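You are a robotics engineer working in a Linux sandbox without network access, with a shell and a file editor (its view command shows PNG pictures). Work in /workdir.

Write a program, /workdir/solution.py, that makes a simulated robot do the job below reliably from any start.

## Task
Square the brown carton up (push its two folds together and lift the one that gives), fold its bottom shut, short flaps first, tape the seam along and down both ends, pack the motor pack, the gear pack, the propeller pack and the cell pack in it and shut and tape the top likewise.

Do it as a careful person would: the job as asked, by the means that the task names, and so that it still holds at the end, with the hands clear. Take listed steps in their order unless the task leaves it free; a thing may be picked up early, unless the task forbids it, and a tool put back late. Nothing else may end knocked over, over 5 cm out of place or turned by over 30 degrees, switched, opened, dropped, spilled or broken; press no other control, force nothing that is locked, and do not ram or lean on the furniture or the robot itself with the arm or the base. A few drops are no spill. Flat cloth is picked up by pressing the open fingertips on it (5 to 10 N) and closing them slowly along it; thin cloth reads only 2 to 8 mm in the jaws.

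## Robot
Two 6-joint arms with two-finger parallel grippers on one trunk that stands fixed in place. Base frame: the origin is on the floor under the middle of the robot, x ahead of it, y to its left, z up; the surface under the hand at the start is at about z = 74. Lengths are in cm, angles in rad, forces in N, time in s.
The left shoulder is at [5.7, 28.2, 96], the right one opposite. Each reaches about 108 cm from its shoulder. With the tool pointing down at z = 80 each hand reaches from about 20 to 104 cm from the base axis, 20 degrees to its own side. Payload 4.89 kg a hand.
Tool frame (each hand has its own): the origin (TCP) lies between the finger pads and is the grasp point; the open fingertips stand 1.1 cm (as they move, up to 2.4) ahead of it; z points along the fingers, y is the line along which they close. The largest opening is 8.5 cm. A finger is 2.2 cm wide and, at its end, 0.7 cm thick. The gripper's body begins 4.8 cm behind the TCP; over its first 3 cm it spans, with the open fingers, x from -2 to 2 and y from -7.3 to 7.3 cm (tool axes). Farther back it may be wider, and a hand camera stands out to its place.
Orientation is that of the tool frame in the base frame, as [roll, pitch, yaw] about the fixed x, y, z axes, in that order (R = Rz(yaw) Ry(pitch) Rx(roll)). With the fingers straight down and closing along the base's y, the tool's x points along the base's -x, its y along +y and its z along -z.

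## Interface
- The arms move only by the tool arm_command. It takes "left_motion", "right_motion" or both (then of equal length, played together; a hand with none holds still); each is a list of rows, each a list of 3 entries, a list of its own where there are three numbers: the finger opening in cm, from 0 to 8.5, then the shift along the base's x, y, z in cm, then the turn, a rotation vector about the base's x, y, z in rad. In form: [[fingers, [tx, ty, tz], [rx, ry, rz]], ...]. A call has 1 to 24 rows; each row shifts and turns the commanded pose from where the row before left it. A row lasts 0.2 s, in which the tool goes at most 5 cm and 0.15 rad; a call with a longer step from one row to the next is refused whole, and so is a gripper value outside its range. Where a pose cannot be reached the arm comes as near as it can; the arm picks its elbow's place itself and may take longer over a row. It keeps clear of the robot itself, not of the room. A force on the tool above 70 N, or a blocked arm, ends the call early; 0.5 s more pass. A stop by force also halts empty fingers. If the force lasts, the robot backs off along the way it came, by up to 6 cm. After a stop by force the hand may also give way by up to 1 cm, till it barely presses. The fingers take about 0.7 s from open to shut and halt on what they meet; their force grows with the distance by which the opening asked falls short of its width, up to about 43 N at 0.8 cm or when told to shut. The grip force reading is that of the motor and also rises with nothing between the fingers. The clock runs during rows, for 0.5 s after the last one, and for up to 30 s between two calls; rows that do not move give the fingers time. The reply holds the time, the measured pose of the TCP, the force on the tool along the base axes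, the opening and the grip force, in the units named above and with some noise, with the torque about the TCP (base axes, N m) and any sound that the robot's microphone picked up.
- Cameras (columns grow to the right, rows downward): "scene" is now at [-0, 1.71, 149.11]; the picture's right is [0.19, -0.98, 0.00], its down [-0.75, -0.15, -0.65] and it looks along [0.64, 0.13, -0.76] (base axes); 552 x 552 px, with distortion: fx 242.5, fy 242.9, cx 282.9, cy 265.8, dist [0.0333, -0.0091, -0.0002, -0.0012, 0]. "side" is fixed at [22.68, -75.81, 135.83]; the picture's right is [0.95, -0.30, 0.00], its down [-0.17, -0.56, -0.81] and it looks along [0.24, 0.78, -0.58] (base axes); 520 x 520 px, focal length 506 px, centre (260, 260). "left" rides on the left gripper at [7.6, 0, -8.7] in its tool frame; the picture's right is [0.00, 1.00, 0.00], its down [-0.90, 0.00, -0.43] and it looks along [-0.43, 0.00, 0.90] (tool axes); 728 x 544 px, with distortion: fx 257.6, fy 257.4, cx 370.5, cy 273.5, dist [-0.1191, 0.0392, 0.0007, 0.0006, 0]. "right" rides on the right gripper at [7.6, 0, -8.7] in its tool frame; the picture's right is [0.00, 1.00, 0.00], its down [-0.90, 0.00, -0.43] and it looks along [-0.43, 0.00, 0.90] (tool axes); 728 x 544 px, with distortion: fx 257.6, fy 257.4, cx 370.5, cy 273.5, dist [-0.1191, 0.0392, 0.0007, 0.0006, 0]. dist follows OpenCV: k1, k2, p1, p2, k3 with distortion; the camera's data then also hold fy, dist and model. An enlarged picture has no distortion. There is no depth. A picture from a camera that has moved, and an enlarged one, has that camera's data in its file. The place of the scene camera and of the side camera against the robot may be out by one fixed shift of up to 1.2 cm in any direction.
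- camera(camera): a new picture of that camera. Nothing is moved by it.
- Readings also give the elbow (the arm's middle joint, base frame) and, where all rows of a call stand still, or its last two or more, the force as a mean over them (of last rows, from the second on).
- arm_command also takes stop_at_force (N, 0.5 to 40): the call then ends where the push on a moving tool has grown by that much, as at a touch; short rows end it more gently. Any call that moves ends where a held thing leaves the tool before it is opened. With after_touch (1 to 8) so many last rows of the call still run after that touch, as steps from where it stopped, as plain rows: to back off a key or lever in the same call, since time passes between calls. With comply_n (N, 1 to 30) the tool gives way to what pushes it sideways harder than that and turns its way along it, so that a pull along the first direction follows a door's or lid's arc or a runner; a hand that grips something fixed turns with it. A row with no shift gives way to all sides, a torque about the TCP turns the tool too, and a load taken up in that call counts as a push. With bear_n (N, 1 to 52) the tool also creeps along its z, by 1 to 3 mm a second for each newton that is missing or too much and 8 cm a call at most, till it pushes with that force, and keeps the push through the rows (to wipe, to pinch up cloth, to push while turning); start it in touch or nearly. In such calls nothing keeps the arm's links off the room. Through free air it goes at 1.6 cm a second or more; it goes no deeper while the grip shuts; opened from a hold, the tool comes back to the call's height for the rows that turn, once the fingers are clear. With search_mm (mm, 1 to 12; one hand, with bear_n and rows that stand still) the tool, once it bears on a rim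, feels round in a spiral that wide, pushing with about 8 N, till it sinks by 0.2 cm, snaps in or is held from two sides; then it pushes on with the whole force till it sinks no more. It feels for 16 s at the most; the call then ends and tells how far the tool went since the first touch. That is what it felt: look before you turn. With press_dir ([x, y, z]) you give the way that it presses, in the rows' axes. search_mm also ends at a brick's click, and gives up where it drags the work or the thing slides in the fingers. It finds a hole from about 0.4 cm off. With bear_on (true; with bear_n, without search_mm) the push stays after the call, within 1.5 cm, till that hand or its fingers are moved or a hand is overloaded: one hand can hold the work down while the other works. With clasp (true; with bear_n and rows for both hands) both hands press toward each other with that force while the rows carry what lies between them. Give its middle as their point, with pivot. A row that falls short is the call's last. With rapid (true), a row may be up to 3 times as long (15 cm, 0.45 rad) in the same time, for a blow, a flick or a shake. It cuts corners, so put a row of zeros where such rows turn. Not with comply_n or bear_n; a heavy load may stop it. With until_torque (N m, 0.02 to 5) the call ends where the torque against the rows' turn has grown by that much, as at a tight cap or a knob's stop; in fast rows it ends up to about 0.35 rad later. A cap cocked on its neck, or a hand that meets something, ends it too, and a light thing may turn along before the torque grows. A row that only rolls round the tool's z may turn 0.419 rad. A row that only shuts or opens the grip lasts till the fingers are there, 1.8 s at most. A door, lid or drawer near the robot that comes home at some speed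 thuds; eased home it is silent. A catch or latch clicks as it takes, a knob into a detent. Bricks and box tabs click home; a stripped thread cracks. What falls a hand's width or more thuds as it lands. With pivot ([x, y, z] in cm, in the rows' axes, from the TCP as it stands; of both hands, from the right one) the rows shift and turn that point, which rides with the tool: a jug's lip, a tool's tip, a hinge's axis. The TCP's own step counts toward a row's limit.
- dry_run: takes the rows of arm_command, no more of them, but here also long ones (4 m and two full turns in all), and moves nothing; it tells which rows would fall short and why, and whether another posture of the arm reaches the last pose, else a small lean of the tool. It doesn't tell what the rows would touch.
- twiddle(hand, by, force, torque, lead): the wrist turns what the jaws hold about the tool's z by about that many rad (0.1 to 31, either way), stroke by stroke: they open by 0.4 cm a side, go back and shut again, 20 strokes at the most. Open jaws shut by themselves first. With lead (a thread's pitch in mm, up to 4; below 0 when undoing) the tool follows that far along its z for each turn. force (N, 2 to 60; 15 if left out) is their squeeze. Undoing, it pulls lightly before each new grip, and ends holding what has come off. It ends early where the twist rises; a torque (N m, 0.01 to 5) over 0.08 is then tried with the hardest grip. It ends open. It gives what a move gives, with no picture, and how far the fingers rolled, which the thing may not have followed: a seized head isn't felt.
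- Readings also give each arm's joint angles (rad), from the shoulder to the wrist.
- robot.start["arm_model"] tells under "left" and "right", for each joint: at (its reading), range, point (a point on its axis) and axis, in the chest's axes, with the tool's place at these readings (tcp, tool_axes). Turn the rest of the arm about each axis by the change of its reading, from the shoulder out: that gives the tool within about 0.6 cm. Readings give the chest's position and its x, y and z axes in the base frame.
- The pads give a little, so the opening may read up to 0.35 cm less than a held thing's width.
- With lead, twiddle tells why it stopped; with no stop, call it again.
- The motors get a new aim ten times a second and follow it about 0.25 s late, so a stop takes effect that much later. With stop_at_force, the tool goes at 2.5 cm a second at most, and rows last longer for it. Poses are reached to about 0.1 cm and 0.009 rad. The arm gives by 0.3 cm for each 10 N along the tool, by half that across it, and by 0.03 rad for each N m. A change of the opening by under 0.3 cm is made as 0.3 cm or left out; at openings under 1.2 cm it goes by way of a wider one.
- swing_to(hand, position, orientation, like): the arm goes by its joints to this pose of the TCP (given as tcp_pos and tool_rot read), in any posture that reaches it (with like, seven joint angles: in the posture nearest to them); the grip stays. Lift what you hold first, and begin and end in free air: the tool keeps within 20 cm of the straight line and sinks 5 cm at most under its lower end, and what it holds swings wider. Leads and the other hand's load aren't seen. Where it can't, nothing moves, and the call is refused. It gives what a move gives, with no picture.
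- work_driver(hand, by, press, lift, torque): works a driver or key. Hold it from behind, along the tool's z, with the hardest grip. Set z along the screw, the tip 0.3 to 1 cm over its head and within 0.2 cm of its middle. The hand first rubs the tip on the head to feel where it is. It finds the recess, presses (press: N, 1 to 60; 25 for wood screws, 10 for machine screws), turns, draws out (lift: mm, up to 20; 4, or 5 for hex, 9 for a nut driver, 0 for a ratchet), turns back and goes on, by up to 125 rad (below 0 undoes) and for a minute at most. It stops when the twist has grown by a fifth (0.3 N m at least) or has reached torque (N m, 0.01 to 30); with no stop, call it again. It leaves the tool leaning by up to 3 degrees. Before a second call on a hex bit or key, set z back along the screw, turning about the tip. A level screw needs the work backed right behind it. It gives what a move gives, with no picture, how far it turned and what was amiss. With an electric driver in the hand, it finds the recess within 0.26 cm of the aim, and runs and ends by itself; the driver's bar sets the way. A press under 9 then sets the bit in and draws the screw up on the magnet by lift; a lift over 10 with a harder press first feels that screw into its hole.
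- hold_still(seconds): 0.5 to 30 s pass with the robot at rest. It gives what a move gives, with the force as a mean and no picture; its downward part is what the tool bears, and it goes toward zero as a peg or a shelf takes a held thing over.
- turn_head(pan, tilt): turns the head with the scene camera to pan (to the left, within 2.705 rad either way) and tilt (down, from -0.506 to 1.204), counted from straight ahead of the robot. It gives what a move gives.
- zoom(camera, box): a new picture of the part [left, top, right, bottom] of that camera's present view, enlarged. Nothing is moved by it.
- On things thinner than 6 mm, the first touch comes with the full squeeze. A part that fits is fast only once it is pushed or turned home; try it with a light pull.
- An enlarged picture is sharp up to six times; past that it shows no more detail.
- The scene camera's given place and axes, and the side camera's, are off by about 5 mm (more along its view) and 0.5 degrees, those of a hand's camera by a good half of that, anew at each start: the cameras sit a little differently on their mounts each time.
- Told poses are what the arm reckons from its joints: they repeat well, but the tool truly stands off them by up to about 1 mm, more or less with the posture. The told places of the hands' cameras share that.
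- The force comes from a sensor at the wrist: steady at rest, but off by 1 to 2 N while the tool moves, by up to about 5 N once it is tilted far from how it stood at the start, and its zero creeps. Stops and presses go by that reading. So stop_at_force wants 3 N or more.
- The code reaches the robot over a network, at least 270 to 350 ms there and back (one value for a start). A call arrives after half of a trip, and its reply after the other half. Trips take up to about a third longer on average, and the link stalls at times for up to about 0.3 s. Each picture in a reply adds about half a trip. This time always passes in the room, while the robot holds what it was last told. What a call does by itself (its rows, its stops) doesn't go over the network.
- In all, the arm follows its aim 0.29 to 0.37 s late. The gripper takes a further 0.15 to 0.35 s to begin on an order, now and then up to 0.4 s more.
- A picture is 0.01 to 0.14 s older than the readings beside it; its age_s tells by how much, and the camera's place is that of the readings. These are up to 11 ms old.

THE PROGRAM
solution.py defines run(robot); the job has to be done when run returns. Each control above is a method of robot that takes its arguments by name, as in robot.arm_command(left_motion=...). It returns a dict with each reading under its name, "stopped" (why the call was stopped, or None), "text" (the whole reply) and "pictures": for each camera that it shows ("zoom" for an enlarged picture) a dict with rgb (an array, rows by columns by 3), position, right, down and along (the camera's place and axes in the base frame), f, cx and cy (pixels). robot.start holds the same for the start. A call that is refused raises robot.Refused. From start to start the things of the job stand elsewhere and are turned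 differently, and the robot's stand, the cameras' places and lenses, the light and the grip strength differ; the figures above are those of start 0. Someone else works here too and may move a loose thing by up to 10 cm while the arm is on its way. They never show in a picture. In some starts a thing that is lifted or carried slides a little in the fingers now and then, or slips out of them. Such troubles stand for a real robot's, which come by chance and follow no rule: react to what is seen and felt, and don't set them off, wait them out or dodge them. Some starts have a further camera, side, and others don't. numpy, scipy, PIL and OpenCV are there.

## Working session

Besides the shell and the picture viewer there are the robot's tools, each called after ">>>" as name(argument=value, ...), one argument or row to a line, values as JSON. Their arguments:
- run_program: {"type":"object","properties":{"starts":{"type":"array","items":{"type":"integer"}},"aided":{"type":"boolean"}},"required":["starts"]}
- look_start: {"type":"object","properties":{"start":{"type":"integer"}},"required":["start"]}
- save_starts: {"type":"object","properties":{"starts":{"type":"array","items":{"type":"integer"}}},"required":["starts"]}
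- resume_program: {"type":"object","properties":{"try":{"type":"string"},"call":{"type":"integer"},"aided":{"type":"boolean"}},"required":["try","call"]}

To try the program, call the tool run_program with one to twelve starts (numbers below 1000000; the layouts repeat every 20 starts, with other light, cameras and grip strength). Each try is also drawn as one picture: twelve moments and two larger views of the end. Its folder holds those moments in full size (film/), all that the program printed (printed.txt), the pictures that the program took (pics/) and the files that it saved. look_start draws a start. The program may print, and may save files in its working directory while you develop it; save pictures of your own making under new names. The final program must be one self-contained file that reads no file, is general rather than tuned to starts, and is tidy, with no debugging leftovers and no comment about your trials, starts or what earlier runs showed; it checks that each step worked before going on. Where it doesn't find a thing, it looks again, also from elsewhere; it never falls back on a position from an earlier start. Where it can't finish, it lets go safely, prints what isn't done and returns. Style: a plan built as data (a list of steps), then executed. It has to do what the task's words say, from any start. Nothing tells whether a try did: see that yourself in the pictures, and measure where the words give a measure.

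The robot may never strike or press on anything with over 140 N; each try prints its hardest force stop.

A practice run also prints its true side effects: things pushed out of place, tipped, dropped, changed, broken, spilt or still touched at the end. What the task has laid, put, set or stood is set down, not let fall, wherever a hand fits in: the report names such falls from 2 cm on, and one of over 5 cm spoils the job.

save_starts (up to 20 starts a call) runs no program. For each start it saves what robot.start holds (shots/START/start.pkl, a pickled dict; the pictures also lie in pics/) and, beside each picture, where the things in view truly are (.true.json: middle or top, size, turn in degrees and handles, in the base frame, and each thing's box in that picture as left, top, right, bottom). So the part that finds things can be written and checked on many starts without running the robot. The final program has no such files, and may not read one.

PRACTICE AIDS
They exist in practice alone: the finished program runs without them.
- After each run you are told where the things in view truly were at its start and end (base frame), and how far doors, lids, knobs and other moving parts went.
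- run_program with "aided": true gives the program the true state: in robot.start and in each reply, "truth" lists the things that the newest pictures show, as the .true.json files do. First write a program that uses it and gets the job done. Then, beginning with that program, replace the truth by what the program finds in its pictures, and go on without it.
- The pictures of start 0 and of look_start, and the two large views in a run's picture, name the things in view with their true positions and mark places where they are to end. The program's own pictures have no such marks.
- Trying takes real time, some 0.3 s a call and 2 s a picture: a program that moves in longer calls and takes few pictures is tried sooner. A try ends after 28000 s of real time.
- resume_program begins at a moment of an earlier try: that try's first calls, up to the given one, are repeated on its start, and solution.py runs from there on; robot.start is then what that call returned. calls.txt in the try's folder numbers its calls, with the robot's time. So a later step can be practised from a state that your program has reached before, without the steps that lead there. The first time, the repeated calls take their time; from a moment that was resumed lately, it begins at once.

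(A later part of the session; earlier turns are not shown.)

```bash
cd /workdir; cat src/c_ways.py
```

```text
# ------------------------------------------------------------------ the hands' ways
#
# The carton's frame lies on the table under its middle, with x along its long walls, toward
# the left hand. The left hand works on the +x and +y sides, the right hand on the other two.

END = {"left": 1, "right": -1}
HALF_LENGTH, HALF_WIDTH, BOARD, FLAP = 10.5, 7.5, 0.35, 7.5
SHORT_HINGE, LONG_HINGE = 4.2, 4.55
LYING, BOTTOM_UP, UPRIGHT = 7.85, 12.15, 4.73    # the height of the walls' middle
OPEN = 8.5


def squaring_legs(flat, lean):
    """The left hand backs the fold that stays; a finger of the right one lifts the fold that gives."""
    def left(x, z, tilt=0):
        return touching(flat, (x, 0, z), leaning(0, tilt), 6, -1.1)

    def right(x, z, yaw=0):
        attitude = spin("z", -yaw) @ spin("x", lean + (15 - lean) * yaw / 180) @ leaning(180, 0)
        return touching(flat, (x, -0.4, z), attitude, 7.5, -1.1, -3.75)

    def staying_fold(angle):
        return 18.1 - 15 * min(1, 1 - cos(angle))

    def giving_fold(angle, stays_at):
        below = 0.1 + 0.9 * np.clip(angle / 45 - 1, 0, 1)
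        x = stays_at - 21.2 - 0.5 * sin(angle) - 15 * cos(angle) + min(0, below * cos(angle) / sin(angle))
        return x, 15 * sin(angle) - below

    lift = {"left": [], "right": []}
    for angle, squeeze, tilt, yaw in ((6, 0.8, 0, 0), (10, 0.65, 0, 0), (15, 0.5, 0, 0), (20, 0.35, 0, 0),
                                      (30, 0.2, 0, 0), (45, 0, 0, 0), (55, 0, 5, 0), (60, 0, 10, 30),
                                      (65, 0, 15, 60), (70, 0, 20, 90), (80, 0, 28, 90), (90, 0, 35, 90),
                                      (98, 0, 43, 90), (110, 0, 45, 90)):
        height = 0.25 + 2.2 * sin(tilt)
        slope = height * cos(angle) / sin(angle) if tilt else 0
        x, z = giving_fold(angle, staying_fold(angle))
        lift["left"].append(left(staying_fold(angle) - squeeze - slope, height, tilt))
        lift["right"].append(right(x + squeeze, z, yaw))
    low = 0.25 + 0.65 * sin(lean)
    return {"above": {"left": [left(19.3, 9)], "right": [right(-19.3, 9)]},
            "down": {"left": [left(19.3, 0.25)], "right": [right(-19.3, low)]},
            "squeeze": {"left": [left(17.2, 0.25)], "right": [right(-17.2, low)]},
            "lift": {hand: keys[:5] for hand, keys in lift.items()},
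            "raise": {hand: keys[5:] for hand, keys in lift.items()},
            "make room": {"left": [left(6.1, 2.5, 45), left(13, 9, 40), left(23, 18, 15)]},
            "overbend": {"right": [right(*giving_fold(*at), 90) for at in ((118, 4.5), (126, 6), (134, 8), (136, 10.8))]},
            "ease": {"right": [right(*giving_fold(angle, 10.5), 90) for angle in np.linspace(132, 96, 10)]
                     + [right(-11, 16, 90), right(-15, 22, 90)]}}


def clasp_key(hand, body, gap, lean, swing):
    """Two fingertips at an end wall of the carton, whose body frame lies in the walls' middle."""
    attitude = spin("x", swing) @ leaning(90 - 90 * END[hand], lean)
    return touching(body, (END[hand] * (HALF_LENGTH + gap), 0, 0), attitude, 6, -1.1)


def carry_bodies(start, end):
    """The body frames through which the carton is lifted, rolled about its length and set down."""
    a, b, roll = spot_of(start.pose), spot_of(end.pose), 90 * (end.turns - start.turns)
    b[2] = a[2] + (b[2] - a[2] + 180) % 360 - 180

    def body(share):
        frame = spin("x", roll * share)
        lowest = carried(frame, start.outline())[:, 2].min()
        return place(*(a + (b - a) * share)) @ shift(z=2.5 - lowest) @ frame

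    return ([start.pose @ shift(z=start.height)] + [body(share) for share in np.linspace(0, 1, 10 if roll else 4)]
            + [end.pose @ shift(z=end.height + 0.1) @ spin("x", roll)])


def carry_legs(bodies, grips):
    """The grips are each hand's lean off its end wall, and its swing about the carton's length halfway."""
    roll = math.degrees(math.atan2(bodies[-1][2, 1], bodies[-1][2, 2]))

    def both(*stations):
        return {hand: [clasp_key(hand, body, gap, lean, swing - roll / 2) for body, gap in stations]
                for hand, lean, swing in zip(HANDS, grips[::2], grips[1::2])}

    def off(leg):
        return {hand: [backed(keys[0], 7)] for hand, keys in leg.items()}

    return {"above": off(both((bodies[0], 4))), "beside": both((bodies[0], 4)), "near": both((bodies[0], 0.8)),
            "clasp": both((bodies[0], 0)), "carry": both(*((body, 0) for body in bodies[1:])),
            "let go": both((bodies[-1], 1.5)), "leave": off(both((bodies[-1], 4)))}


def short_flap_legs(carton, height):
    """Both hands fold the short flaps, pushing along one line so that the carton does not turn.

    The open left hand then rights itself, which puts a finger on each flap.
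    """
    hinges = carton @ shift(z=height + SHORT_HINGE)

    def point(hand, angle, off, y=-2.0, radius=5.8):
        return END[hand] * (HALF_LENGTH - radius * sin(angle) + off * cos(angle)), y, radius * cos(angle) + off * sin(angle)

    def left(angle, y=-2.0, tilt=35, lean=0, press=0.0):
        off = 0.2 + 0.35 * abs(cos(angle + tilt)) + 1.1 * sin(lean) - press
        return touching(hinges, point("left", angle, off, y), spin("y", tilt) @ leaning(90, lean), OPEN, y=OPEN / 2 + 0.35)

    def right(angle, press=0.0):
        off = 0.2 + 1.1 * abs(cos(angle + 35)) - press
        return touching(hinges, point("right", angle, off), leaning(195, 35), 0)

    angles = (0, 14, 28, 42, 56, 70, 84)
    return {"above": {"left": [raised(left(-18), 7)], "right": [raised(right(-18), 7)]},
            "down": {"left": [left(-18)], "right": [right(-18)]},
            "fold": {"left": [left(angle) for angle in angles] + [left(88)],
                     "right": [right(angle) for angle in angles] + [right(90, 0.4)]},
            "take over": {"left": [left(88, 0.5, 24, 4), left(88, 2.2, 10, 12), left(90, 2.2, 0, 12, 0.35)]},
            "leave": {"right": [backed(right(90), 4), raised(backed(right(90), 14), 4)]}}


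def long_flap_legs(carton, height, right_lean=42, left_lean=42, yaw=-30):
    """A flap is led round by its edge, pressed toward its hinge, so that the carton does not slide.

    The left hand keeps the short flaps down till the first long one covers them, and ends with
    a finger on each long flap.
    """
    hinges = carton @ shift(z=height + LONG_HINGE)

    def key(hand, angle, radius, lean, x=0.0, off=0.2):
        along, opening, bearing, finger = (-9, 7, 90 + yaw, -3.8) if hand == "left" else (6, 4, -90, 0)
        y = HALF_WIDTH - radius * sin(angle) + off * cos(angle)
        point = along, END[hand] * y, radius * cos(angle) + off * sin(angle)
        return touching(hinges, point, leaning(bearing, lean), opening, x, finger)

    def near(hand):
        return [key(hand, 0, 12, 25, off=3.5), key(hand, 0, 8.7, 25, off=1.1)]

    def by_edge(hand, lean):
        return [key(hand, angle, 7.71 - press, 25 + (lean - 25) * share) for angle, press, share in (
            (0, 0.35, 0), (6, 0.35, 0), (12, 0.35, 0), (20, 0.3, 0.1), (30, 0.25, 0.3), (40, 0.2, 0.6), (50, 0.1, 0.9))]

    def by_face(hand, lean, radius):
        keys = [key(hand, angle, at, lean, 1.1) for angle, at in ((58, 6.2), (72, 3.1 + radius / 2), (85, radius))]
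        return keys + [key(hand, 90, radius, lean, 1.1, -0.2)]

    short_hold = touching(hinges, (0, 3, 11), leaning(90, 12), OPEN, 1.1)
    pressed = by_face("right", right_lean, 4.5)[-1]
    return {"first above": {"right": near("right")[:1]},
            "first": {"right": near("right")[1:] + by_edge("right", right_lean)},
            "make room": {"left": [short_hold, near("left")[0]]},
            "first down": {"right": by_face("right", right_lean, 4.5)},
            "second": {"left": near("left")[1:] + by_edge("left", left_lean) + by_face("left", left_lean, 5.6)},
            "leave": {"right": [raised(pressed, 2), raised(backed(pressed, 8), 5)]}}


GUN_AXIS, ROLLER, ROLLER_RADIUS = 2.9, (23.55, -3.35), 1.2
GUN_BALLS = np.array([[-4.3, 0, GUN_AXIS, 1.9], [-1, 0, GUN_AXIS, 1.9], [19.5, -1, GUN_AXIS, 2.9], [23, -2.5, GUN_AXIS, 2.7]]
                     + [[*middle, 2.9] for middle in ring((13.05, 2.65, GUN_AXIS), 2.9, 6)])
TAPE_LEG = 5.8
WALL = HALF_LENGTH + BOARD / 2 + ROLLER_RADIUS


def gun_grasp(lean):
    """The hand's pose in the gun's frame: on the handle, close to the roll, leaning away from it."""
    return shift(5.1 - 2.4 * sin(lean), 0, GUN_AXIS) @ leaning(180, lean)


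def gun_load(grasp):
    return np.column_stack([carried(np.linalg.inv(grasp), GUN_BALLS[:, :3]), GUN_BALLS[:, 3]])


def taping_key(top, grasp, x, z, pitch):
    """The roller's axis at (x, z) of the carton's top frame, the handle so steeply ahead of it."""
    gun = top @ shift(x, 0, z) @ spin("y", pitch) @ spin("x", 90) @ shift(-ROLLER[0], -ROLLER[1], -GUN_AXIS)
    return gun @ grasp, 0.0


def lane_hold_key(top):
    """The left hand on the flap beside the tape's lane."""
    return touching(top, (-2, 5.7, 0), leaning(90, 40), 3, 1.1)


def taping_outline(top, grasp):
    """The taping in a few keys, for planning."""
    rolling = [(14, 4, 87), (13, -TAPE_LEG, 95), (WALL, 0.5, 95), (5, 1.2, 70)]
    ending = [(-3, 1.2, 70), (-10.9, 1.2, 45), (-WALL, -0.3, 35), (-WALL, -TAPE_LEG, 35),
              (-WALL - 2, -TAPE_LEG, 53), (-WALL - 3, 4, 55)]
    return [{"right": [taping_key(top, grasp, *at) for at in rolling]}, {"left": [lane_hold_key(top)]},
            {"right": [taping_key(top, grasp, *at) for at in ending]}]


def top_of(carton, height):
    return carton @ shift(z=height + LONG_HINGE + BOARD / 2)


def pack_grasp(height, width, depth):
    """The hand's pose in a pack's frame, with the fingertips so deep below its top."""
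    return shift(z=height - depth + finger_reach(width)) @ leaning(0, 0)


def gun_bodies(gun):
    roll = [(normal, normal * 5.3) for normal in ring((0, 0, 0), 1, 8)] + [(Z, Z * 5.8)]
    return [solid(gun @ shift(13.05, 2.65), roll), block(gun @ shift(1), 14, 3, 4.5), block(gun @ shift(21, -1.5), 8, 7, 5.6)]


def leaflet_body(leaflet):
    return solid(leaflet, [((-26.5, 0, 13.4), (0, 0, 0)), ((26.5, 0, 6), (20, 0, 0)), (Y, Y * 21), (-Y, -Y * 21),
                           (Z, Z * 26.5), (-X, (0, 0, 0))])
```

```bash
cd /workdir; cat src/d_job.py; cat src/e_plan.py; cat dev/tail.py; cat dev/build.py
```

```text
# ------------------------------------------------------------------ the carton's states

class Carton:
    """Where the carton is, how often it has been rolled by a quarter, and which ends are shut."""

    def __init__(self, pose, turns=None, shut=()):
        self.pose, self.turns, self.shut = pose, turns, shut
        bottom, top = (UPRIGHT if end in shut else BOTTOM_UP for end in ("bottom", "top"))
        self.front, self.back, self.height, self.over = {
            None: (12.1, 12.1, 0, 1.3), 0: (bottom, top, LYING, LYING), 1: (LYING, LYING, top, bottom),
            2: (top, bottom, LYING, LYING), 3: (LYING, LYING, bottom, top)}[turns]
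        self.length = 36.2 if turns is None else 21.7

    def at(self, pose, quarters=0):
        return Carton(pose, self.turns + quarters if quarters else self.turns, self.shut)

    def body(self):
        frame = self.pose @ shift(y=(self.front - self.back) / 2)
        return block(frame, self.length, self.front + self.back, self.height + self.over)

    def outline(self):
        """Points on its outline, in the frame that lies in the middle of its walls."""
        return np.array([(x * self.length / 2, y, z) for x in (-1, 0, 1) for y in (self.front, 0, -self.back)
                         for z in (self.over, -self.height)])

    def look(self):
        if self.turns is None:
            return flat_carton_look()
        top = self.height + self.over
        look = Look().box(self.length, self.front + self.back, 0, top, y=(self.front - self.back) / 2,
                          skew=SKEW * (self.turns == 0))
        return look.patch("brown", grid((-8, 0, 8), (-4, 4), top))


SKEW = -2.6


# ------------------------------------------------------------------ the job

HOME = {"left": (shift(42, 36, 120) @ leaning(180, 15), OPEN), "right": (shift(40, -48, 120) @ leaning(180, 15), OPEN)}
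USUAL_GRIPS, GRIP_SPREAD = (33, -10, 33, 12), (2.5, 15, 2.5, 15)


def viewing_key(point, distance, bearing, lean):
    """The key from which the hand's camera sees a point from so far, beside the fingers."""
    return shift(*point) @ leaning(bearing, lean) @ shift(distance * sin(8) - 7.6, 0, 8.7 - distance * cos(8)), OPEN


def first_keys(leg):
    return {hand: keys[0] for hand, keys in leg.items()}


def last_keys(legs, keys):
    return {hand: way[-1] for hand, way in moments(legs, keys).items()}


def apart(pose, other, radius):
    """How far points at that radius move between two poses."""
    by, turn = difference(pose, other)
    return np.linalg.norm(by) + radius * np.linalg.norm(turn)


class Job:
    def __init__(self, robot):
        self.robot, self.arms = robot, Arms(robot)
        self.things, self.places, self.carton, self.gun_lean = {}, {}, None, 15

    # ---- seeing

    def views(self, *cameras):
        arms = self.arms
        balls, views = {}, []
        for hand in HANDS:
            centres, radii = balls_of(hand, joints_for(hand, arms.pose(hand)[None]), vec(arms.width(hand)), arms.loads[hand])
            balls[hand] = np.column_stack([centres[0], radii])
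        for camera in cameras:
            in_the_way = np.vstack([balls[hand][:WRIST_BALLS if hand == camera else None] for hand in HANDS])
            hulls = gripper_hulls(arms.pose(camera), arms.width(camera)) if camera in HANDS else ()
            views.append(View(self.robot.camera(camera=camera)["pictures"][camera], in_the_way, hulls))
        return views

    def fixtures(self, gun=True):
        bodies = [leaflet_body(self.things["leaflet"]), block(self.things["tray"], 19, 25, 3.8)]
        return bodies + (gun_bodies(self.things["gun"]) if gun and not len(self.arms.loads["right"]) else [])

    def travel(self, goals):
        self.arms.travel(goals, self.fixtures() + [self.carton.body()])

    def go_and_view(self, hands, point, distance, bearings, lean):
        """Views of a point from these hands, each from about its bearing."""
        def keys(*settings):
            return {hand: viewing_key(point, distance, *settings[2 * i:2 * i + 2]) for i, hand in enumerate(hands)}

        bodies = self.fixtures() + [self.carton.body()]
        settings, _ = search(lambda *settings: room_along([{hand: [key] for hand, key in keys(*settings).items()}],
                                                          self.arms.keys, bodies),
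                             [value for bearing in bearings for value in (bearing, lean)], [45, 10] * len(hands), 5, 30)
        self.travel(keys(*settings))
        return self.views(*hands)

    def survey(self):
        arms = self.arms
        arms.follow({hand: [raised(key, max(0, 114 - key[0][2, 3]))] for hand, key in arms.keys.items()}, 4.9)
        arms.travel(HOME, [block(place(130, 0, 0), 180, 300, 28)])
        wanted = {"flat": (flat_carton_look(), (60, -20, 90), 40, 100, 1.5), "tray": (tray_look(), (60, 15, 0), 35, 90, 2),
                  "leaflet": (leaflet_look(), (75, -10, 0), 40, 70, 2.5), "gun": (gun_look(), (65, -55, 0), 45, 100, 1.5)}
        for pan in (-0.2, -0.6, 0.2):
            self.robot.turn_head(pan=pan, tilt=0.9)
            views = self.views("scene", *HANDS)
            for name, (look, *search_range) in list(wanted.items()):
                pose, fit = look.find(views[:1], *search_range)
                if fit > 0.45:
                    closer, fit = look.find(views[1:], spot_of(pose), 3, 5, 0.6)
                    self.things[name] = closer if fit > 0.45 else pose
                    del wanted[name]
            if not wanted:
                self.carton = Carton(self.things.pop("flat"))
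                before = spot_of(self.carton.pose) * (1, 1, 0) - (20, 0, 0)
                self.things["edge"], _ = table_edge_look().find(views, before, 20, 70, 3)
                return
        raise Failure("not found: " + ", ".join(wanted))

    def see_carton(self, hands=HANDS):
        """Looks at the carton from where the hands are, and from higher up if that is not clear."""
        carton = self.carton
        pose, fit = carton.look().find(self.views(*hands), spot_of(carton.pose), 3, 6, 0.6, share=0.15)
        if fit < 0.5 or apart(pose, carton.pose, 10) > 3:
            middle = carton.pose[:3, 3] + Z * (carton.height + carton.over)
            bearings = [yaw_of(carton.pose) + 90 - 90 * END[hand] for hand in hands]
            views = self.go_and_view(hands, middle, 38, bearings, 20)
            pose, fit = carton.look().find(views, spot_of(carton.pose), 14, 45, 1.2)
            if fit < 0.4:
                raise Failure("the carton is not to be seen as it should be")
        self.carton = carton.at(pose)
        return apart(pose, carton.pose, 10)

    def approach(self, legs_for, see):
        """Goes to where the legs begin, and again till a look from there shows nothing new."""
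        for _ in range(4):
            self.travel(first_keys(next(iter(legs_for().values()))))
            if see() < 2:
                return legs_for()
        raise Failure("what the hands went for is not where they looked for it")

    # ---- choosing places

    def standing_room(self, carton):
        """The carton's room among the other things, and on the table."""
        points = carried(carton.pose @ shift(z=carton.height), carton.outline())
        return vec(distance_to(self.fixtures(), points).min() - 1,
                   carried(np.linalg.inv(self.things["edge"]), points)[:, 0].min() + 1)

    def working_room(self, x, y, yaw, gun_lean):
        pose, grasp = place(x, y, yaw), gun_grasp(gun_lean)
        bodies, holding = self.fixtures(gun=False), {"right": gun_load(grasp)}
        taking = self.things["gun"] @ grasp, 5
        room = [self.standing_room(Carton(pose, 1)) - 2, room_along([{"right": [taking, raised(taking, 4)]}], HOME, bodies)]
        for height in (BOTTOM_UP, UPRIGHT):
            legs = [*short_flap_legs(pose, height).values(), *long_flap_legs(pose, height).values()]
            room += [room_along(legs, HOME, bodies),
                     room_along(taping_outline(top_of(pose, height), grasp), last_keys(legs, HOME), bodies, holding)]
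        return np.concatenate(room)

    def carrying_room(self, start, end, grips):
        bodies = carry_bodies(start, end)
        points = np.vstack([carried(body, start.outline()) for body in bodies])
        return np.append(room_along(carry_legs(bodies, grips).values(), HOME, self.fixtures()),
                         distance_to(self.fixtures(), points).min() - 1)

    def turning_room(self, x, y, yaw, *grips):
        stances = [Carton(place(x, y, yaw), turns, ("bottom",)) for turns in (1, 2, 3)]
        return np.concatenate([self.standing_room(stance) for stance in stances]
                              + [self.carrying_room(stances[i], stances[i + 1], grips[4 * i:4 * i + 4]) for i in (0, 1)])

    def choose_places(self):
        (*spot, self.gun_lean), room = search(self.working_room, (49, -21, 57, 18), (8, 10, 15, 12))
        self.places["work"] = place(*spot)
        settings, other_room = search(self.turning_room, (*spot[:2], 92, *USUAL_GRIPS * 2), (7, 9, 15, *GRIP_SPREAD * 2), 10)
        self.places["turning"] = place(*settings[:3])
        if min(room, other_room) < -1.5:
            raise Failure("there is no room to work on the carton")

    # ---- squaring and turning

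    def square_up(self):
        def legs_for():
            pose = self.carton.pose
            (lean,), _ = search(lambda lean: room_along(squaring_legs(pose, lean).values(), HOME, self.fixtures()),
                                [15], [5], 3, 6)
            return squaring_legs(pose, lean)

        legs = self.approach(legs_for, self.see_carton)
        for name, step in (("above", 3), ("down", 2.5), ("squeeze", 0.5), ("lift", 0.6), ("raise", 1.3),
                           ("make room", 4), ("overbend", 1.5), ("ease", 1.2)):
            self.arms.follow(legs[name], step)
        self.carton = Carton(self.carton.pose, 0)

    def carry(self, where, quarters):
        arms, pose = self.arms, self.places[where]

        def legs_for():
            start, end = self.carton, self.carton.at(pose, quarters)
            grips, _ = search(lambda *grips: self.carrying_room(start, end, grips), USUAL_GRIPS, GRIP_SPREAD, 5, 24)
            return carry_legs(carry_bodies(start, end), grips)

        legs = self.approach(legs_for, self.see_carton)
        arms.follow(legs["beside"])
        free = {hand: arms.force(hand) for hand in HANDS}
        arms.follow(legs["near"], 1.0)
        arms.follow(legs["clasp"], 0.25)
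        along = self.carton.pose[:3, 0]
        squeeze = min(END[hand] * (arms.force(hand) - free[hand]) @ along for hand in HANDS)
        if squeeze < 3:
            raise Failure("the hands found no carton between them")
        arms.follow(legs["carry"], 1.8, 0.1)
        self.carton = self.carton.at(pose, quarters)
        arms.follow(legs["let go"], 0.5)
        arms.follow(legs["leave"], 3)

    # ---- folding

    def fold_short_flaps(self):
        self.see_carton()
        legs = self.approach(lambda: short_flap_legs(self.carton.pose, self.carton.height), self.see_carton)
        for name, step in (("above", 3), ("down", 2.5), ("fold", 0.9), ("take over", 1.0), ("leave", 3)):
            self.arms.follow(legs[name], step)

    def fold_long_flaps(self, end):
        legs = long_flap_legs(self.carton.pose, self.carton.height)
        self.travel(first_keys(legs["first above"]))
        for name, step in (("first", 0.7), ("make room", 3), ("first down", 0.8), ("second", 0.8), ("leave", 3)):
            self.arms.follow(legs[name], step)
        self.carton = Carton(self.carton.pose, self.carton.turns, (*self.carton.shut, end))

    # ---- taping

    def see_gun(self):
        known = self.things["gun"]
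        pose, fit = gun_look().find(self.views("right"), spot_of(known), 3, 8, 0.5, share=0.3)
        if fit < 0.5 or apart(pose, known, 10) > 3:
            views = self.go_and_view(["right"], carried(known, vec(8, 0, 3)), 40, [yaw_of(known) + 180], 10)
            pose, fit = gun_look().find(views, spot_of(known), 20, 60, 1.2)
            if fit < 0.45:
                raise Failure("the tape gun is not to be seen")
        self.things["gun"] = pose
        return apart(pose, known, 10)

    def take_gun(self):
        arms, grasp = self.arms, gun_grasp(self.gun_lean)

        def legs_for():
            key = self.things["gun"] @ grasp, 6.0
            return {"above": {"right": [(self.things["gun"] @ shift(9, 0, 16) @ grasp, OPEN)]},
                    "down": {"right": [raised(key, 6), key]}}

        arms.follow(self.approach(legs_for, self.see_gun)["down"], 3)
        arms.grip("right", 0)
        if not 1.2 < arms.width("right") < 3.2:
            raise Failure("the fingers did not close on the gun's handle")
        arms.loads["right"] = gun_load(grasp)
        arms.follow({"right": [raised(arms.keys["right"], 4)]}, 2)

    def put_gun_back(self):
        arms = self.arms
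        key = self.things["gun"] @ gun_grasp(self.gun_lean), 0.0
        self.travel({"right": raised(key, 5)})
        arms.follow({"right": [raised(key, 1)]}, 2)
        arms.follow({"right": [raised(key, -0.1)]}, 0.4)
        arms.loads["right"] = NO_LOAD
        arms.grip("right", 6)
        arms.follow({"right": [raised(arms.keys["right"], 8)]})

    def tape(self):
        arms, grasp = self.arms, gun_grasp(self.gun_lean)
        top = top_of(self.carton.pose, self.carton.height)
        along = top[:3, 0]

        def roll(*stations, step=0.8, **options):
            return arms.follow({"right": [taping_key(top, grasp, *at) for at in stations]}, step, 0.07, **options)

        def felt():
            return (arms.force("right") - free) @ top[:3, :3]

        self.travel({"right": taping_key(top, grasp, 14, 4, 87)})
        roll((13.2, -TAPE_LEG, 95), step=2.5)
        free, x = arms.force("right"), WALL + 0.5
        arms.sounds.clear()
        for wanted in (7, 8.5, 10):
            for _ in range(8):
                roll((x, -TAPE_LEG, 95))
                if felt()[0] > wanted - 0.5:
                    break
                x -= np.clip((wanted - felt()[0]) / 20, 0.08, 0.35)
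            roll((x, -1.0, 95))
            if "rip" in arms.sounds:
                break
            roll((x + 1.5, -1, 95), (x + 1.5, -TAPE_LEG, 95), step=1.5)
        else:
            raise Failure("the tape did not take hold")
        x += felt()[0] / 30
        z = ROLLER_RADIUS + 0.1
        roll((x - 0.1, -0.2, 95), (x - 0.45, z - 0.5, 92), (x - 1.2, z, 88), (x - 2.2, z, 84))
        for at, pitch in ((9, 80), (8, 77), (6.5, 73), (5, 70)):
            z -= np.clip((8 - felt()[2]) / 35, -0.4, 0.3)
            roll((at, z, pitch))
        hold = lane_hold_key(top)
        arms.follow({"left": [raised(arms.keys["left"], 2.5), raised(hold, 2.5), raised(hold, 0.5)]}, 2.5)
        arms.follow({"left": [raised(hold, -0.35)]}, 0.4)
        for at, pitch in ((1, 70), (-3, 70), (-7, 57), (-10, 47)):
            z -= np.clip((8 - felt()[2]) / 35, -0.4, 0.3)
            roll((at, z, pitch), step=1.2)
        x -= 2 * WALL
        roll((x + 1, z + 0.1, 45), (x + 0.3, z - 0.3, 40), (x, -0.4, 36))
        for down in (-1.5, -3.2, -TAPE_LEG):
            x += np.clip((4 + felt()[0]) / 20, -0.3, 0.3)
            roll((x, down, 35))
        for pitch in (45, 53, 60, 68):
            roll((x - max(0, pitch - 52) / 20, -TAPE_LEG, pitch))
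            if "snap" in arms.sounds:
                break
        else:
            raise Failure("the tape was not cut")
        roll((x - 2.5, -TAPE_LEG, pitch), (x - 3.5, 4, 55), step=2.5)
        arms.follow({"left": [raised(hold, 2), raised(backed(hold, 8), 6)]})

    # ---- packing

    def see_pack(self, name):
        colour, length, width, height = PACKS[name]
        known, look = self.things.get(name), pack_look(*PACKS[name])
        if known is not None:
            pose, fit = look.find(self.views("left"), spot_of(known), 2, 10, 0.4)
        if known is None or fit < 0.5:
            tray = self.things["tray"]
            views = self.go_and_view(["left"], tray[:3, 3], 34, [180], 0)
            pose, fit = look.find(views, spot_of(tray), 20, 90, 1)
            if fit < 0.45:
                raise Failure(f"the {name} is not to be seen")
        self.things[name] = pose
        return 99 if known is None else np.linalg.norm(pose[:2, 3] - known[:2, 3])

    def pack(self, name, end, under):
        arms, (_, length, width, height) = self.arms, PACKS[name]
        grasp = pack_grasp(height, width, 1.7 if under else 1.4)
        floor = 2 * BOARD + (PACKS[under][3] if under else 0)

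        def legs_for():
            keys = [(self.things[name] @ shift(z=0.4) @ spin("z", turn) @ grasp, width + 2.4) for turn in (0, 180)]
            key = max(keys, key=lambda key: merit(room_along([{"left": [key]}], arms.keys, []))
                      - difference(key[0], HOME["left"][0])[1] @ difference(key[0], HOME["left"][0])[1] / 10)
            return {"above": {"left": [raised(key, 12)]}, "down": {"left": [raised(key, 4), key]}}

        if name not in self.things:
            self.see_pack(name)
        arms.follow(self.approach(legs_for, lambda: self.see_pack(name))["down"], 3)
        arms.grip("left", width - 0.6)
        if arms.width("left") < width - 0.5:
            raise Failure(f"the fingers did not close on the {name}")
        arms.loads["left"] = np.array([[x, 0, grasp[2, 3] - height / 2, 2.4] for x in (-2, 2)])
        arms.follow({"left": [raised(arms.keys["left"], 6)]}, 3)
        laid = self.carton.pose @ shift(4.6 * end, 0, floor) @ spin("z", 90 + 90 * end) @ grasp, width - 0.6
        self.travel({"left": raised(laid, 20 - floor)})
        arms.follow({"left": [raised(laid, 1)]}, 3)
        arms.follow({"left": [raised(laid, 0.05)]}, 0.4)
        arms.loads["left"] = NO_LOAD
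        arms.grip("left", width + 0.9)
        arms.follow({"left": [raised(arms.keys["left"], 19 - floor)]}, 4)


PLAN = [
    ("find the things", Job.survey),
    ("choose where to work", Job.choose_places),
    ("square the carton up", Job.square_up),
    ("turn it bottom up", Job.carry, "turning", 1),
    ("set it down to work on", Job.carry, "work", 0),
    ("fold the bottom's short flaps", Job.fold_short_flaps),
    ("fold the bottom's long flaps", Job.fold_long_flaps, "bottom"),
    ("take the tape gun", Job.take_gun),
    ("tape the bottom", Job.tape),
    ("put the tape gun back", Job.put_gun_back),
    ("take the carton to where it can be turned", Job.carry, "turning", 0),
    ("lay it on its side", Job.carry, "turning", 1),
    ("stand it upright", Job.carry, "turning", 1),
    ("set it down to pack", Job.carry, "work", 0),
    ("pack the motor pack", Job.pack, "motor pack", 1, None),
    ("pack the gear pack", Job.pack, "gear pack", -1, None),
    ("pack the propeller pack", Job.pack, "propeller pack", 1, "motor pack"),
    ("pack the cell pack", Job.pack, "cell pack", -1, "gear pack"),
    ("fold the top's short flaps", Job.fold_short_flaps),
    ("fold the top's long flaps", Job.fold_long_flaps, "top"),
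    ("take the tape gun again", Job.take_gun),
    ("tape the top", Job.tape),
    ("put the tape gun back for good", Job.put_gun_back),
]


def run(robot):
    job = Job(robot)
    for number, (what, step, *arguments) in enumerate(PLAN):
        try:
            step(job, *arguments)
        except (Failure, robot.Refused) as failure:
            print(f"Could not {what}: {failure}.")
            print("Not done: " + "; ".join(entry[0] for entry in PLAN[number:]) + ".")
            return
    print("Done.")


# ================= development tail
import pickle, base64, time, traceback, inspect
np.set_printoptions(precision=2, suppress=True, linewidth=200)
class Proxy:
    def __init__(s, robot, n):
        s.r, s.n, s.start, s.Refused, s.T, s.clock = robot, n, robot.start, robot.Refused, {}, robot.start.get('clock', 0)
    def __getattr__(s, name):
        f = getattr(s.r, name)
        def call(**kw):
            r = f(**kw); s.n += 1; s.clock = r.get('clock', s.clock)
            for t in r.get('truth') or []: s.T[t['name'].replace('brown carton ', '')] = dict(t, n=s.n)
            if name == 'arm_command' and VERBOSE:
                fr = [x for x in inspect.stack()[1:4] if x.function not in ('follow', 'grip')][0]
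                o = f'  {s.n} {s.clock:.0f}s {fr.function}:{fr.frame.f_locals.get("name", fr.lineno)} r{max(len(v) for k, v in kw.items() if k.endswith("motion"))}'
                for h in HANDS:
                    if h + '_motion' in kw: o += f' {h[0]}F{np.array(r[h + "_wrist_force"])} w{r[h + "_gripper_width"]:.2f}'
                if r['stopped']: o += ' STOP ' + r['stopped'][11:70]
                o += ''.join(' ' + l for l in r['text'].splitlines() if l.startswith('heard'))
                if VERBOSE > 1 or r['stopped'] or 'heard' in o: print(o)
            return r
        return call
JOB = None; STEP = [0]
def fresh(): return {k: t for k, t in JOB.robot.T.items() if t['n'] > JOB.robot.n - 4}
def true_error(pose):
    T = fresh(); inv = np.linalg.inv(pose); o = ''
    for k, nm in (('brown carton', 'F'), ('back wall', 'B'), ('left wall', 'L'), ('right wall', 'R')):
        if k in T: o += f" {nm}{carried(inv, np.array(T[k]['centre'], float))}"
    if 'brown carton' in T: o += f" dyaw {(T['brown carton']['yaw'] - yaw_of(pose) + 90) % 180 - 90:.1f}"
    return o + ' ' + ' '.join(sorted(''.join(w[0] for w in k.split()) + f"={t['now']:.0f}" for k, t in T.items() if 'now' in t and abs(t['now']) > 3))
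def true_pose(c):
    T = fresh(); f = T.get('brown carton')
    if not f: return None
    y0 = yaw_of(c.pose); yaw = y0 + (f['yaw'] - y0 + 90) % 180 - 90
    if c.turns is None: return place(*f['centre'][:2], yaw) @ shift(-7.5)
    for a, b in (('left wall', 'right wall'), ('brown carton', 'back wall')):
        if a in T and b in T: return place(*(np.array(T[a]['centre'][:2]) + T[b]['centre'][:2]) / 2, yaw)
    return place(*f['centre'][:2], yaw) @ shift(-1.3 * (c.turns == 0), {1: -7.5, 3: 7.5}.get(c.turns, 0))
_init = View.__init__
def init(self, picture, balls=(), hulls=()):
    _init(self, picture, balls, hulls); self.raw = (dict(picture, rgb=cv2.imencode('.png', np.ascontiguousarray(picture['rgb']))[1]), balls, hulls)
View.__init__ = init
_find = Look.find
def find(self, views, *a, **k):
    pose, fit = _find(self, views, *a, **k); fr = inspect.stack()[1]; who = fr.function; T = fresh()
    o = f'  {JOB.robot.n} find {who} {fr.frame.f_locals.get("name", "")} {spot_of(pose)} fit {fit:.2f}'
    tp = None
    if 'carton' in who:
        c = JOB.carton; tp = true_pose(c)
        if tp is not None: o += f' err {spot_of(np.linalg.inv(tp) @ pose)}' + true_error(pose).split('dyaw')[-1][4:]
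    if who != 'survey':
        pickle.dump(dict(views=[v.raw for v in views], who=who, true=tp, T=T, carton=(JOB.carton.pose, JOB.carton.turns, JOB.carton.shut), args=a, kw=k, step=STEP[0]), open(f'see{JOB.robot.n:03d}.pkl', 'wb'))
    if CHEAT and tp is not None: print(o); return tp, 1.0
    name = fr.frame.f_locals.get("name", "")
    if ('gun' in who or name == 'gun') and 'blue tape gun' in T:
        t = T['blue tape gun']; o += f" err {spot_of(np.linalg.inv(pose) @ place(*t['centre'][:2], t['yaw']) @ shift(-9.45, -1.7))}"
    if name in PACKS and name in T:
        t = T[name]; e = spot_of(np.linalg.inv(pose) @ place(*t['centre'][:2], t['yaw'])); e[2] = (e[2] + 90) % 180 - 90; o += f" err {e}"
    print(o); return pose, fit
Look.find = find
_search = search
def search(room_of, *a, **k):
    s, m = _search(room_of, *a, **k)
    if m < 1 or inspect.stack()[1].function == 'choose_places': print(f'  search {inspect.stack()[1].function} {s.round(0)} room {m:.1f} at {room_of(*s).argmin()}')
    return s, m
def snap(job, size=50, at=None):
    c = job.robot.camera(camera='scene')['pictures']['scene'] if not hasattr(job, 'cam') else job.cam
    job.cam = {k: c[k] for k in ('position', 'right', 'down', 'along', 'f', 'cx', 'cy')}
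    d = (job.carton.pose[:3, 3] + Z * 12 if at is None else at) - np.array(c['position']); zc = d @ c['along']
    u, v, k = c['cx'] + c['f'] * (d @ c['right']) / zc, c['cy'] + c['f'] * (d @ c['down']) / zc, c['f'] * size / 2 / zc
    job.robot.zoom(camera='scene', box=[int(max(0, u - k)), int(max(0, v - k)), int(min(551, u + k)), int(min(551, v + k))])
    print(f'  {job.robot.n} snap' + true_error(job.carton.pose))
def run(robot):
    global JOB
    JOB = job = Job(Proxy(robot, CALL))
    if STATE:
        st = pickle.loads(base64.b64decode(STATE)); job.arms.keys, job.arms.loads = st.pop('keys'), st.pop('loads')
        job.carton = Carton(*st.pop('carton')); job.__dict__.update(st)
    for number, (what, step, *arguments) in enumerate(PLAN):
        if not FIRST <= number < LAST: continue
        STEP[0] = number; print(f'#{number} {what} @{job.robot.n} {job.robot.clock:.0f}s')
        try:
            step(job, *arguments)
        except Exception as failure:
            print(traceback.format_exc()[-700:] if not isinstance(failure, Failure) else f'FAILED: {failure!r}')
            if job.carton: snap(job)
            return
        if number in SNAPS: snap(job)
        st = {k: v for k, v in job.__dict__.items() if k not in ('robot', 'arms', 'carton', 'cam')}
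        st.update(keys=job.arms.keys, loads=job.arms.loads, carton=(job.carton.pose, job.carton.turns, job.carton.shut))
        open(f'state{number + 1}.txt', 'w').write(f'{job.robot.n} ' + base64.b64encode(pickle.dumps(st)).decode())
    print(f'END @{job.robot.n} {job.robot.clock:.0f}s')
"""build.py final | dev [run=DIR] [first=N] [last=N] [v=N] [snaps=1,2] [extra=file]"""
import sys,glob
src=''.join(open(f).read() for f in sorted(glob.glob('/workdir/src/*.py')))
if sys.argv[1]=='dev':
    o=dict(a.split('=') for a in sys.argv[2:]); first=int(o.get('first',0)); call,state=0,''
    if first:
        f=glob.glob(f"/workdir/runs/{o['run']}*/**/state{first}.txt",recursive=True)[0]; call,state=open(f).read().split(); print('resume',f.split('/')[3],call)
    sn=o.get('snaps','')
    src+=open('/workdir/dev/tail.py').read()+f"\nCHEAT={o.get('cheat',0)}\nFIRST,LAST,CALL,VERBOSE,SNAPS,STATE={first},{o.get('last',99)},{call},{o.get('v',1)},{'range(2,99)' if sn=='all' else '['+sn+']'},{state!r}\n"
    if 'extra' in o: src+=open('/workdir/dev/'+o['extra']).read()
open('/workdir/solution.py','w').write(src); compile(src,'solution.py','exec')
```

```bash
cd /workdir; ls runs | tail -15; cat runs/040_start8/printed.txt | head -80; cat dev/e28.py
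```

```text
026_start10
027_start10
028_start10
029_start10
030_start10
031_start10
032_start10
033_start10
034_start10
035_start10
036_start10
037_start8
038_start8
039_start8
040_start8
#5 fold the bottom's short flaps @42 107s
  44 find see_carton  [ 49.93 -22.17  53.91] fit 0.44 err [-0.58  0.47 -2.09] bw=91 lw=89 rw=89
  45 115s travel:394 r24 lF[ 1.6 -1.1 -0.4] w8.53 rF[-0.3 -0.3 -1. ] w0.00
  46 117s travel:394 r6 lF[ 1.6 -1.3  0. ] w8.53 rF[-0.4 -0.7 -0.9] w0.00
  48 find see_carton  [ 51.06 -21.5   52.04] fit 0.32 err [ 0.6  -0.09 -3.96] bw=91 lw=89 rw=89
  49 120s fold_short_flaps:above r1 lF[ 1.  -1.1 -0.4] w8.53 rF[-0.3 -0.5 -0.9] w0.00
  50 122s fold_short_flaps:down r3 lF[ 0.9 -1.6  0.1] w8.53 rF[-0.3  0.  -0.8] w0.00
  51 126s fold_short_flaps:fold r17 lF[ 2.8 -1.   2.6] w8.60 rF[-2.6 -0.1  5.6] w0.00
  52 129s fold_short_flaps:take over r8 lF[ 2.  -1.   4.3] w8.64
  53 132s fold_short_flaps:leave r7 rF[-0.3 -0.1 -1.6] w0.00
  55 snap F[-0.8   7.36 12.1 ] B[-0.47 -7.98 12.1 ] L[10.08  0.35 12.1 ] R[-11.3   -1.05  12.1 ] dyaw 4.0 bw=93 lbf=88 lw=87 rbf=90 rw=87
#6 fold the bottom's long flaps @55 132s
  56 136s travel:394 r14 rF[ 0.3 -2.1  0.8] w4.00
  57 142s fold_long_flaps:first r21 rF[ 3.1 -5.8  4.2] w4.03
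  58 145s fold_long_flaps:make room r9 lF[ 0.7  0.4 -0.8] w7.06
  59 147s fold_long_flaps:first down r8 rF[-0.7 -1.1 10.6] w4.00
  60 154s fold_long_flaps:second r24 lF[ 1.3 -1.4  7.5] w7.13
  61 156s fold_long_flaps:second r3 lF[0.6 1.4 2.9] w7.09 STOP row 3 (left hand): the held thing left the tool; the comman
  62 158s fold_long_flaps:leave r5 rF[ 1.  -3.1  0.7] w4.00
  63 snap F[-0.83  6.5  12.1 ] B[ 0.09 -8.81 12.1 ] L[10.31 -0.35 12.1 ] R[-10.99  -2.04  12.1 ] dyaw 5.0 bbf=87 btf=8 bw=92 fbf=80 lbf=89 lw=88 rbf=90 rw=88
#7 take the tape gun @63 158s
  64 164s travel:394 r24 rF[-0.1  0.5  0.2] w8.53
  65 169s travel:394 r18 rF[-0.9  2.2 -0.5] w8.53
  66 find see_gun  [ 52.88 -56.81 -18.64] fit 0.72 err [-0.08 -0.26 -0.36]
  67 173s take_gun:1102 r7 rF[-1.3  2.2 -0.1] w6.05
  68 175s take_gun:1103 r1 rF[-1.7  2.1 -0.2] w2.20
  69 176s take_gun:1107 r2 rF[-1.1  1.9 -4.5] w2.20
#8 tape the bottom @69 176s
  70 182s travel:394 r24 rF[-1.   2.1 -5.3] w2.20
  71 188s travel:394 r22 rF[ 1.2 -4.4 -3.5] w2.20
  72 190s roll:1125 r5 rF[ 0.9 -4.1 -3. ] w2.20
  73 191s roll:1125 r2 rF[ 0.8 -4.1 -3.3] w2.20
  74 192s roll:1125 r1 rF[ 1.2 -4.1 -3.7] w2.20
  75 194s roll:1125 r1 rF[ 1.  -4.2 -3.7] w2.20
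  76 195s roll:1125 r1 rF[ 1.3 -3.9 -3.8] w2.20
  77 196s roll:1125 r1 rF[ 2.4 -1.6 -3.6] w2.20
  78 197s roll:1125 r1 rF[ 2.6 -1.1 -3.7] w2.20
  79 198s roll:1125 r1 rF[ 2.7 -0.5 -3.7] w2.20
  80 200s roll:1125 r1 rF[ 2.5 -0.1 -3.6] w2.20
  81 202s roll:1125 r7 rF[ 2.3 -1.9 -4.3] w2.20
  82 204s roll:1125 r5 rF[ 1.2 -4.2 -3.1] w2.20
  83 206s roll:1125 r2 rF[ 2.4 -1.2 -3.4] w2.20
  84 207s roll:1125 r1 rF[ 2.9 -0.2 -3.9] w2.20
  85 208s roll:1125 r1 rF[ 3.2  0.5 -3.3] w2.20
  86 209s roll:1125 r1 rF[ 3.6  0.2 -3.7] w2.20
  87 210s roll:1125 r1 rF[ 3.4  0.8 -3.2] w2.20
  88 212s roll:1125 r1 rF[ 3.6  1.3 -3.1] w2.20
  89 213s roll:1125 r1 rF[ 3.6  1.5 -3.7] w2.20
  90 214s roll:1125 r1 rF[ 3.8  1.8 -3.8] w2.23
  91 217s roll:1125 r7 rF[ 4.   1.  -4.5] w2.23
  92 219s roll:1125 r5 rF[ 0.8 -4.  -3.3] w2.20
  93 220s roll:1125 r2 rF[ 4.   2.7 -3.1] w2.23
  94 222s roll:1125 r1 rF[ 3.6  2.4 -4. ] w2.23
  95 223s roll:1125 r1 rF[ 4.1  3.3 -3.1] w2.23
  96 224s roll:1125 r1 rF[ 4.3  3.1 -3. ] w2.27
  97 225s roll:1125 r1 rF[ 4.3  3.3 -2.9] w2.27
  98 226s roll:1125 r1 rF[ 4.2  3.3 -2.9] w2.27
  99 228s roll:1125 r1 rF[ 4.2  3.5 -2.6] w2.27
  100 229s roll:1125 r1 rF[ 4.3  3.6 -3. ] w2.27
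  101 231s roll:1125 r7 rF[ 4.3  1.3 -4.8] w2.30
  102 233s roll:1125 r5 rF[ 1.5 -3.5 -2.8] w2.23
FAILED: Failure('the tape did not take hold')
  103 snap F[-2.46  6.96 12.1 ] B[-0.61 -8.31 12.1 ] L[ 9.08  0.76 12.1 ] R[-12.15  -2.1   12.1 ] dyaw 8.0 bbf=85 bw=91 fbf=82 lbf=89 lw=89 rbf=89 rw=89
def run(robot):
    b=Bot(robot); b.grip['right']=0; b.grip['left']=7
    u=az(50.9); v=np.cross(Z,u); C=V(50.85,-16.6,90.9); t=-u
    P=lambda s,z,aw,dv=0:gunhand(C+u*s+Z*z+v*dv,t,aw)
    b.cmd['right']=P(11.7,-5,95)
    f0=V(-0.4,1.8,-3.6); b.quiet=True
    def mv(s,z,aw,step=0.5):
        b.path(right=[P(s,z,aw)],step=step,turn=0.06); d=b.force('right')-f0; l=b.force('left'); print((s,z,aw),np.array([d@u,d@v,d[2]]),np.array([l@u,l@v,l[2]])); return 'rip' in b.last['text'].replace('grip','')
    for s in (11.3,11.0,10.7,10.4):
        mv(s,-5.5,95)
        if mv(s,-2,95): break
        mv(s+0.8,-2,95); mv(s+0.8,-5.5,95)
    b.snap('scene',C+Z*5,50)
```

```bash
cd /workdir; cat runs/035*/printed.txt | cut -c1-200 | head -70; ls runs/035*; ls shots/8/pics
```

```text
(11.3, -5.5, 95) [4.74 0.5  0.7 ] [ 0.93  1.4  10.2 ]
(11.3, -2, 95) [ 2.98  0.62 -0.2 ] [ 1.41  1.28 10.2 ]
(12.100000000000001, -2, 95) [-0.34  0.11  0.  ] [0.96 1.04 9.9 ]
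(12.100000000000001, -5.5, 95) [0.9  0.48 0.4 ] [ 1.12  1.16 10.2 ]
(11.0, -5.5, 95) [ 4.58  1.02 -0.5 ] [0.68 1.07 9.8 ]
(11.0, -2, 95) [ 4.41  0.75 -0.5 ] [ 0.29  0.75 10.1 ]
(11.8, -2, 95) [0.28 0.61 0.3 ] [ 0.97  1.18 10.4 ]
(11.8, -5.5, 95) [0.59 0.86 1.3 ] [ 0.87  0.83 10.  ]
(10.7, -5.5, 95) [ 5.98  0.73 -0.1 ] [0.01 0.78 9.9 ]
    heard: rip
(10.7, -2, 95) [ 4.06  0.72 -0.5 ] [-0.44  0.54 10.  ]
   T brown[44.8, -11.7, 86.2] -129 90 blue [62.0, -3.1, 102.4] -117 89 bbf=90 bw=92 fbf=90 ftf=2 lbf=90 lw=88 rbf=90 rtf=-0 rw=88
calls.txt
film
film.png
pics
printed.txt
solution.py
000_left.json
000_left.png
000_left.true.json
000_right.json
000_right.png
000_right.true.json
000_scene.json
000_scene.png
000_scene.true.json
000_side.json
000_side.png
000_side.true.json
```

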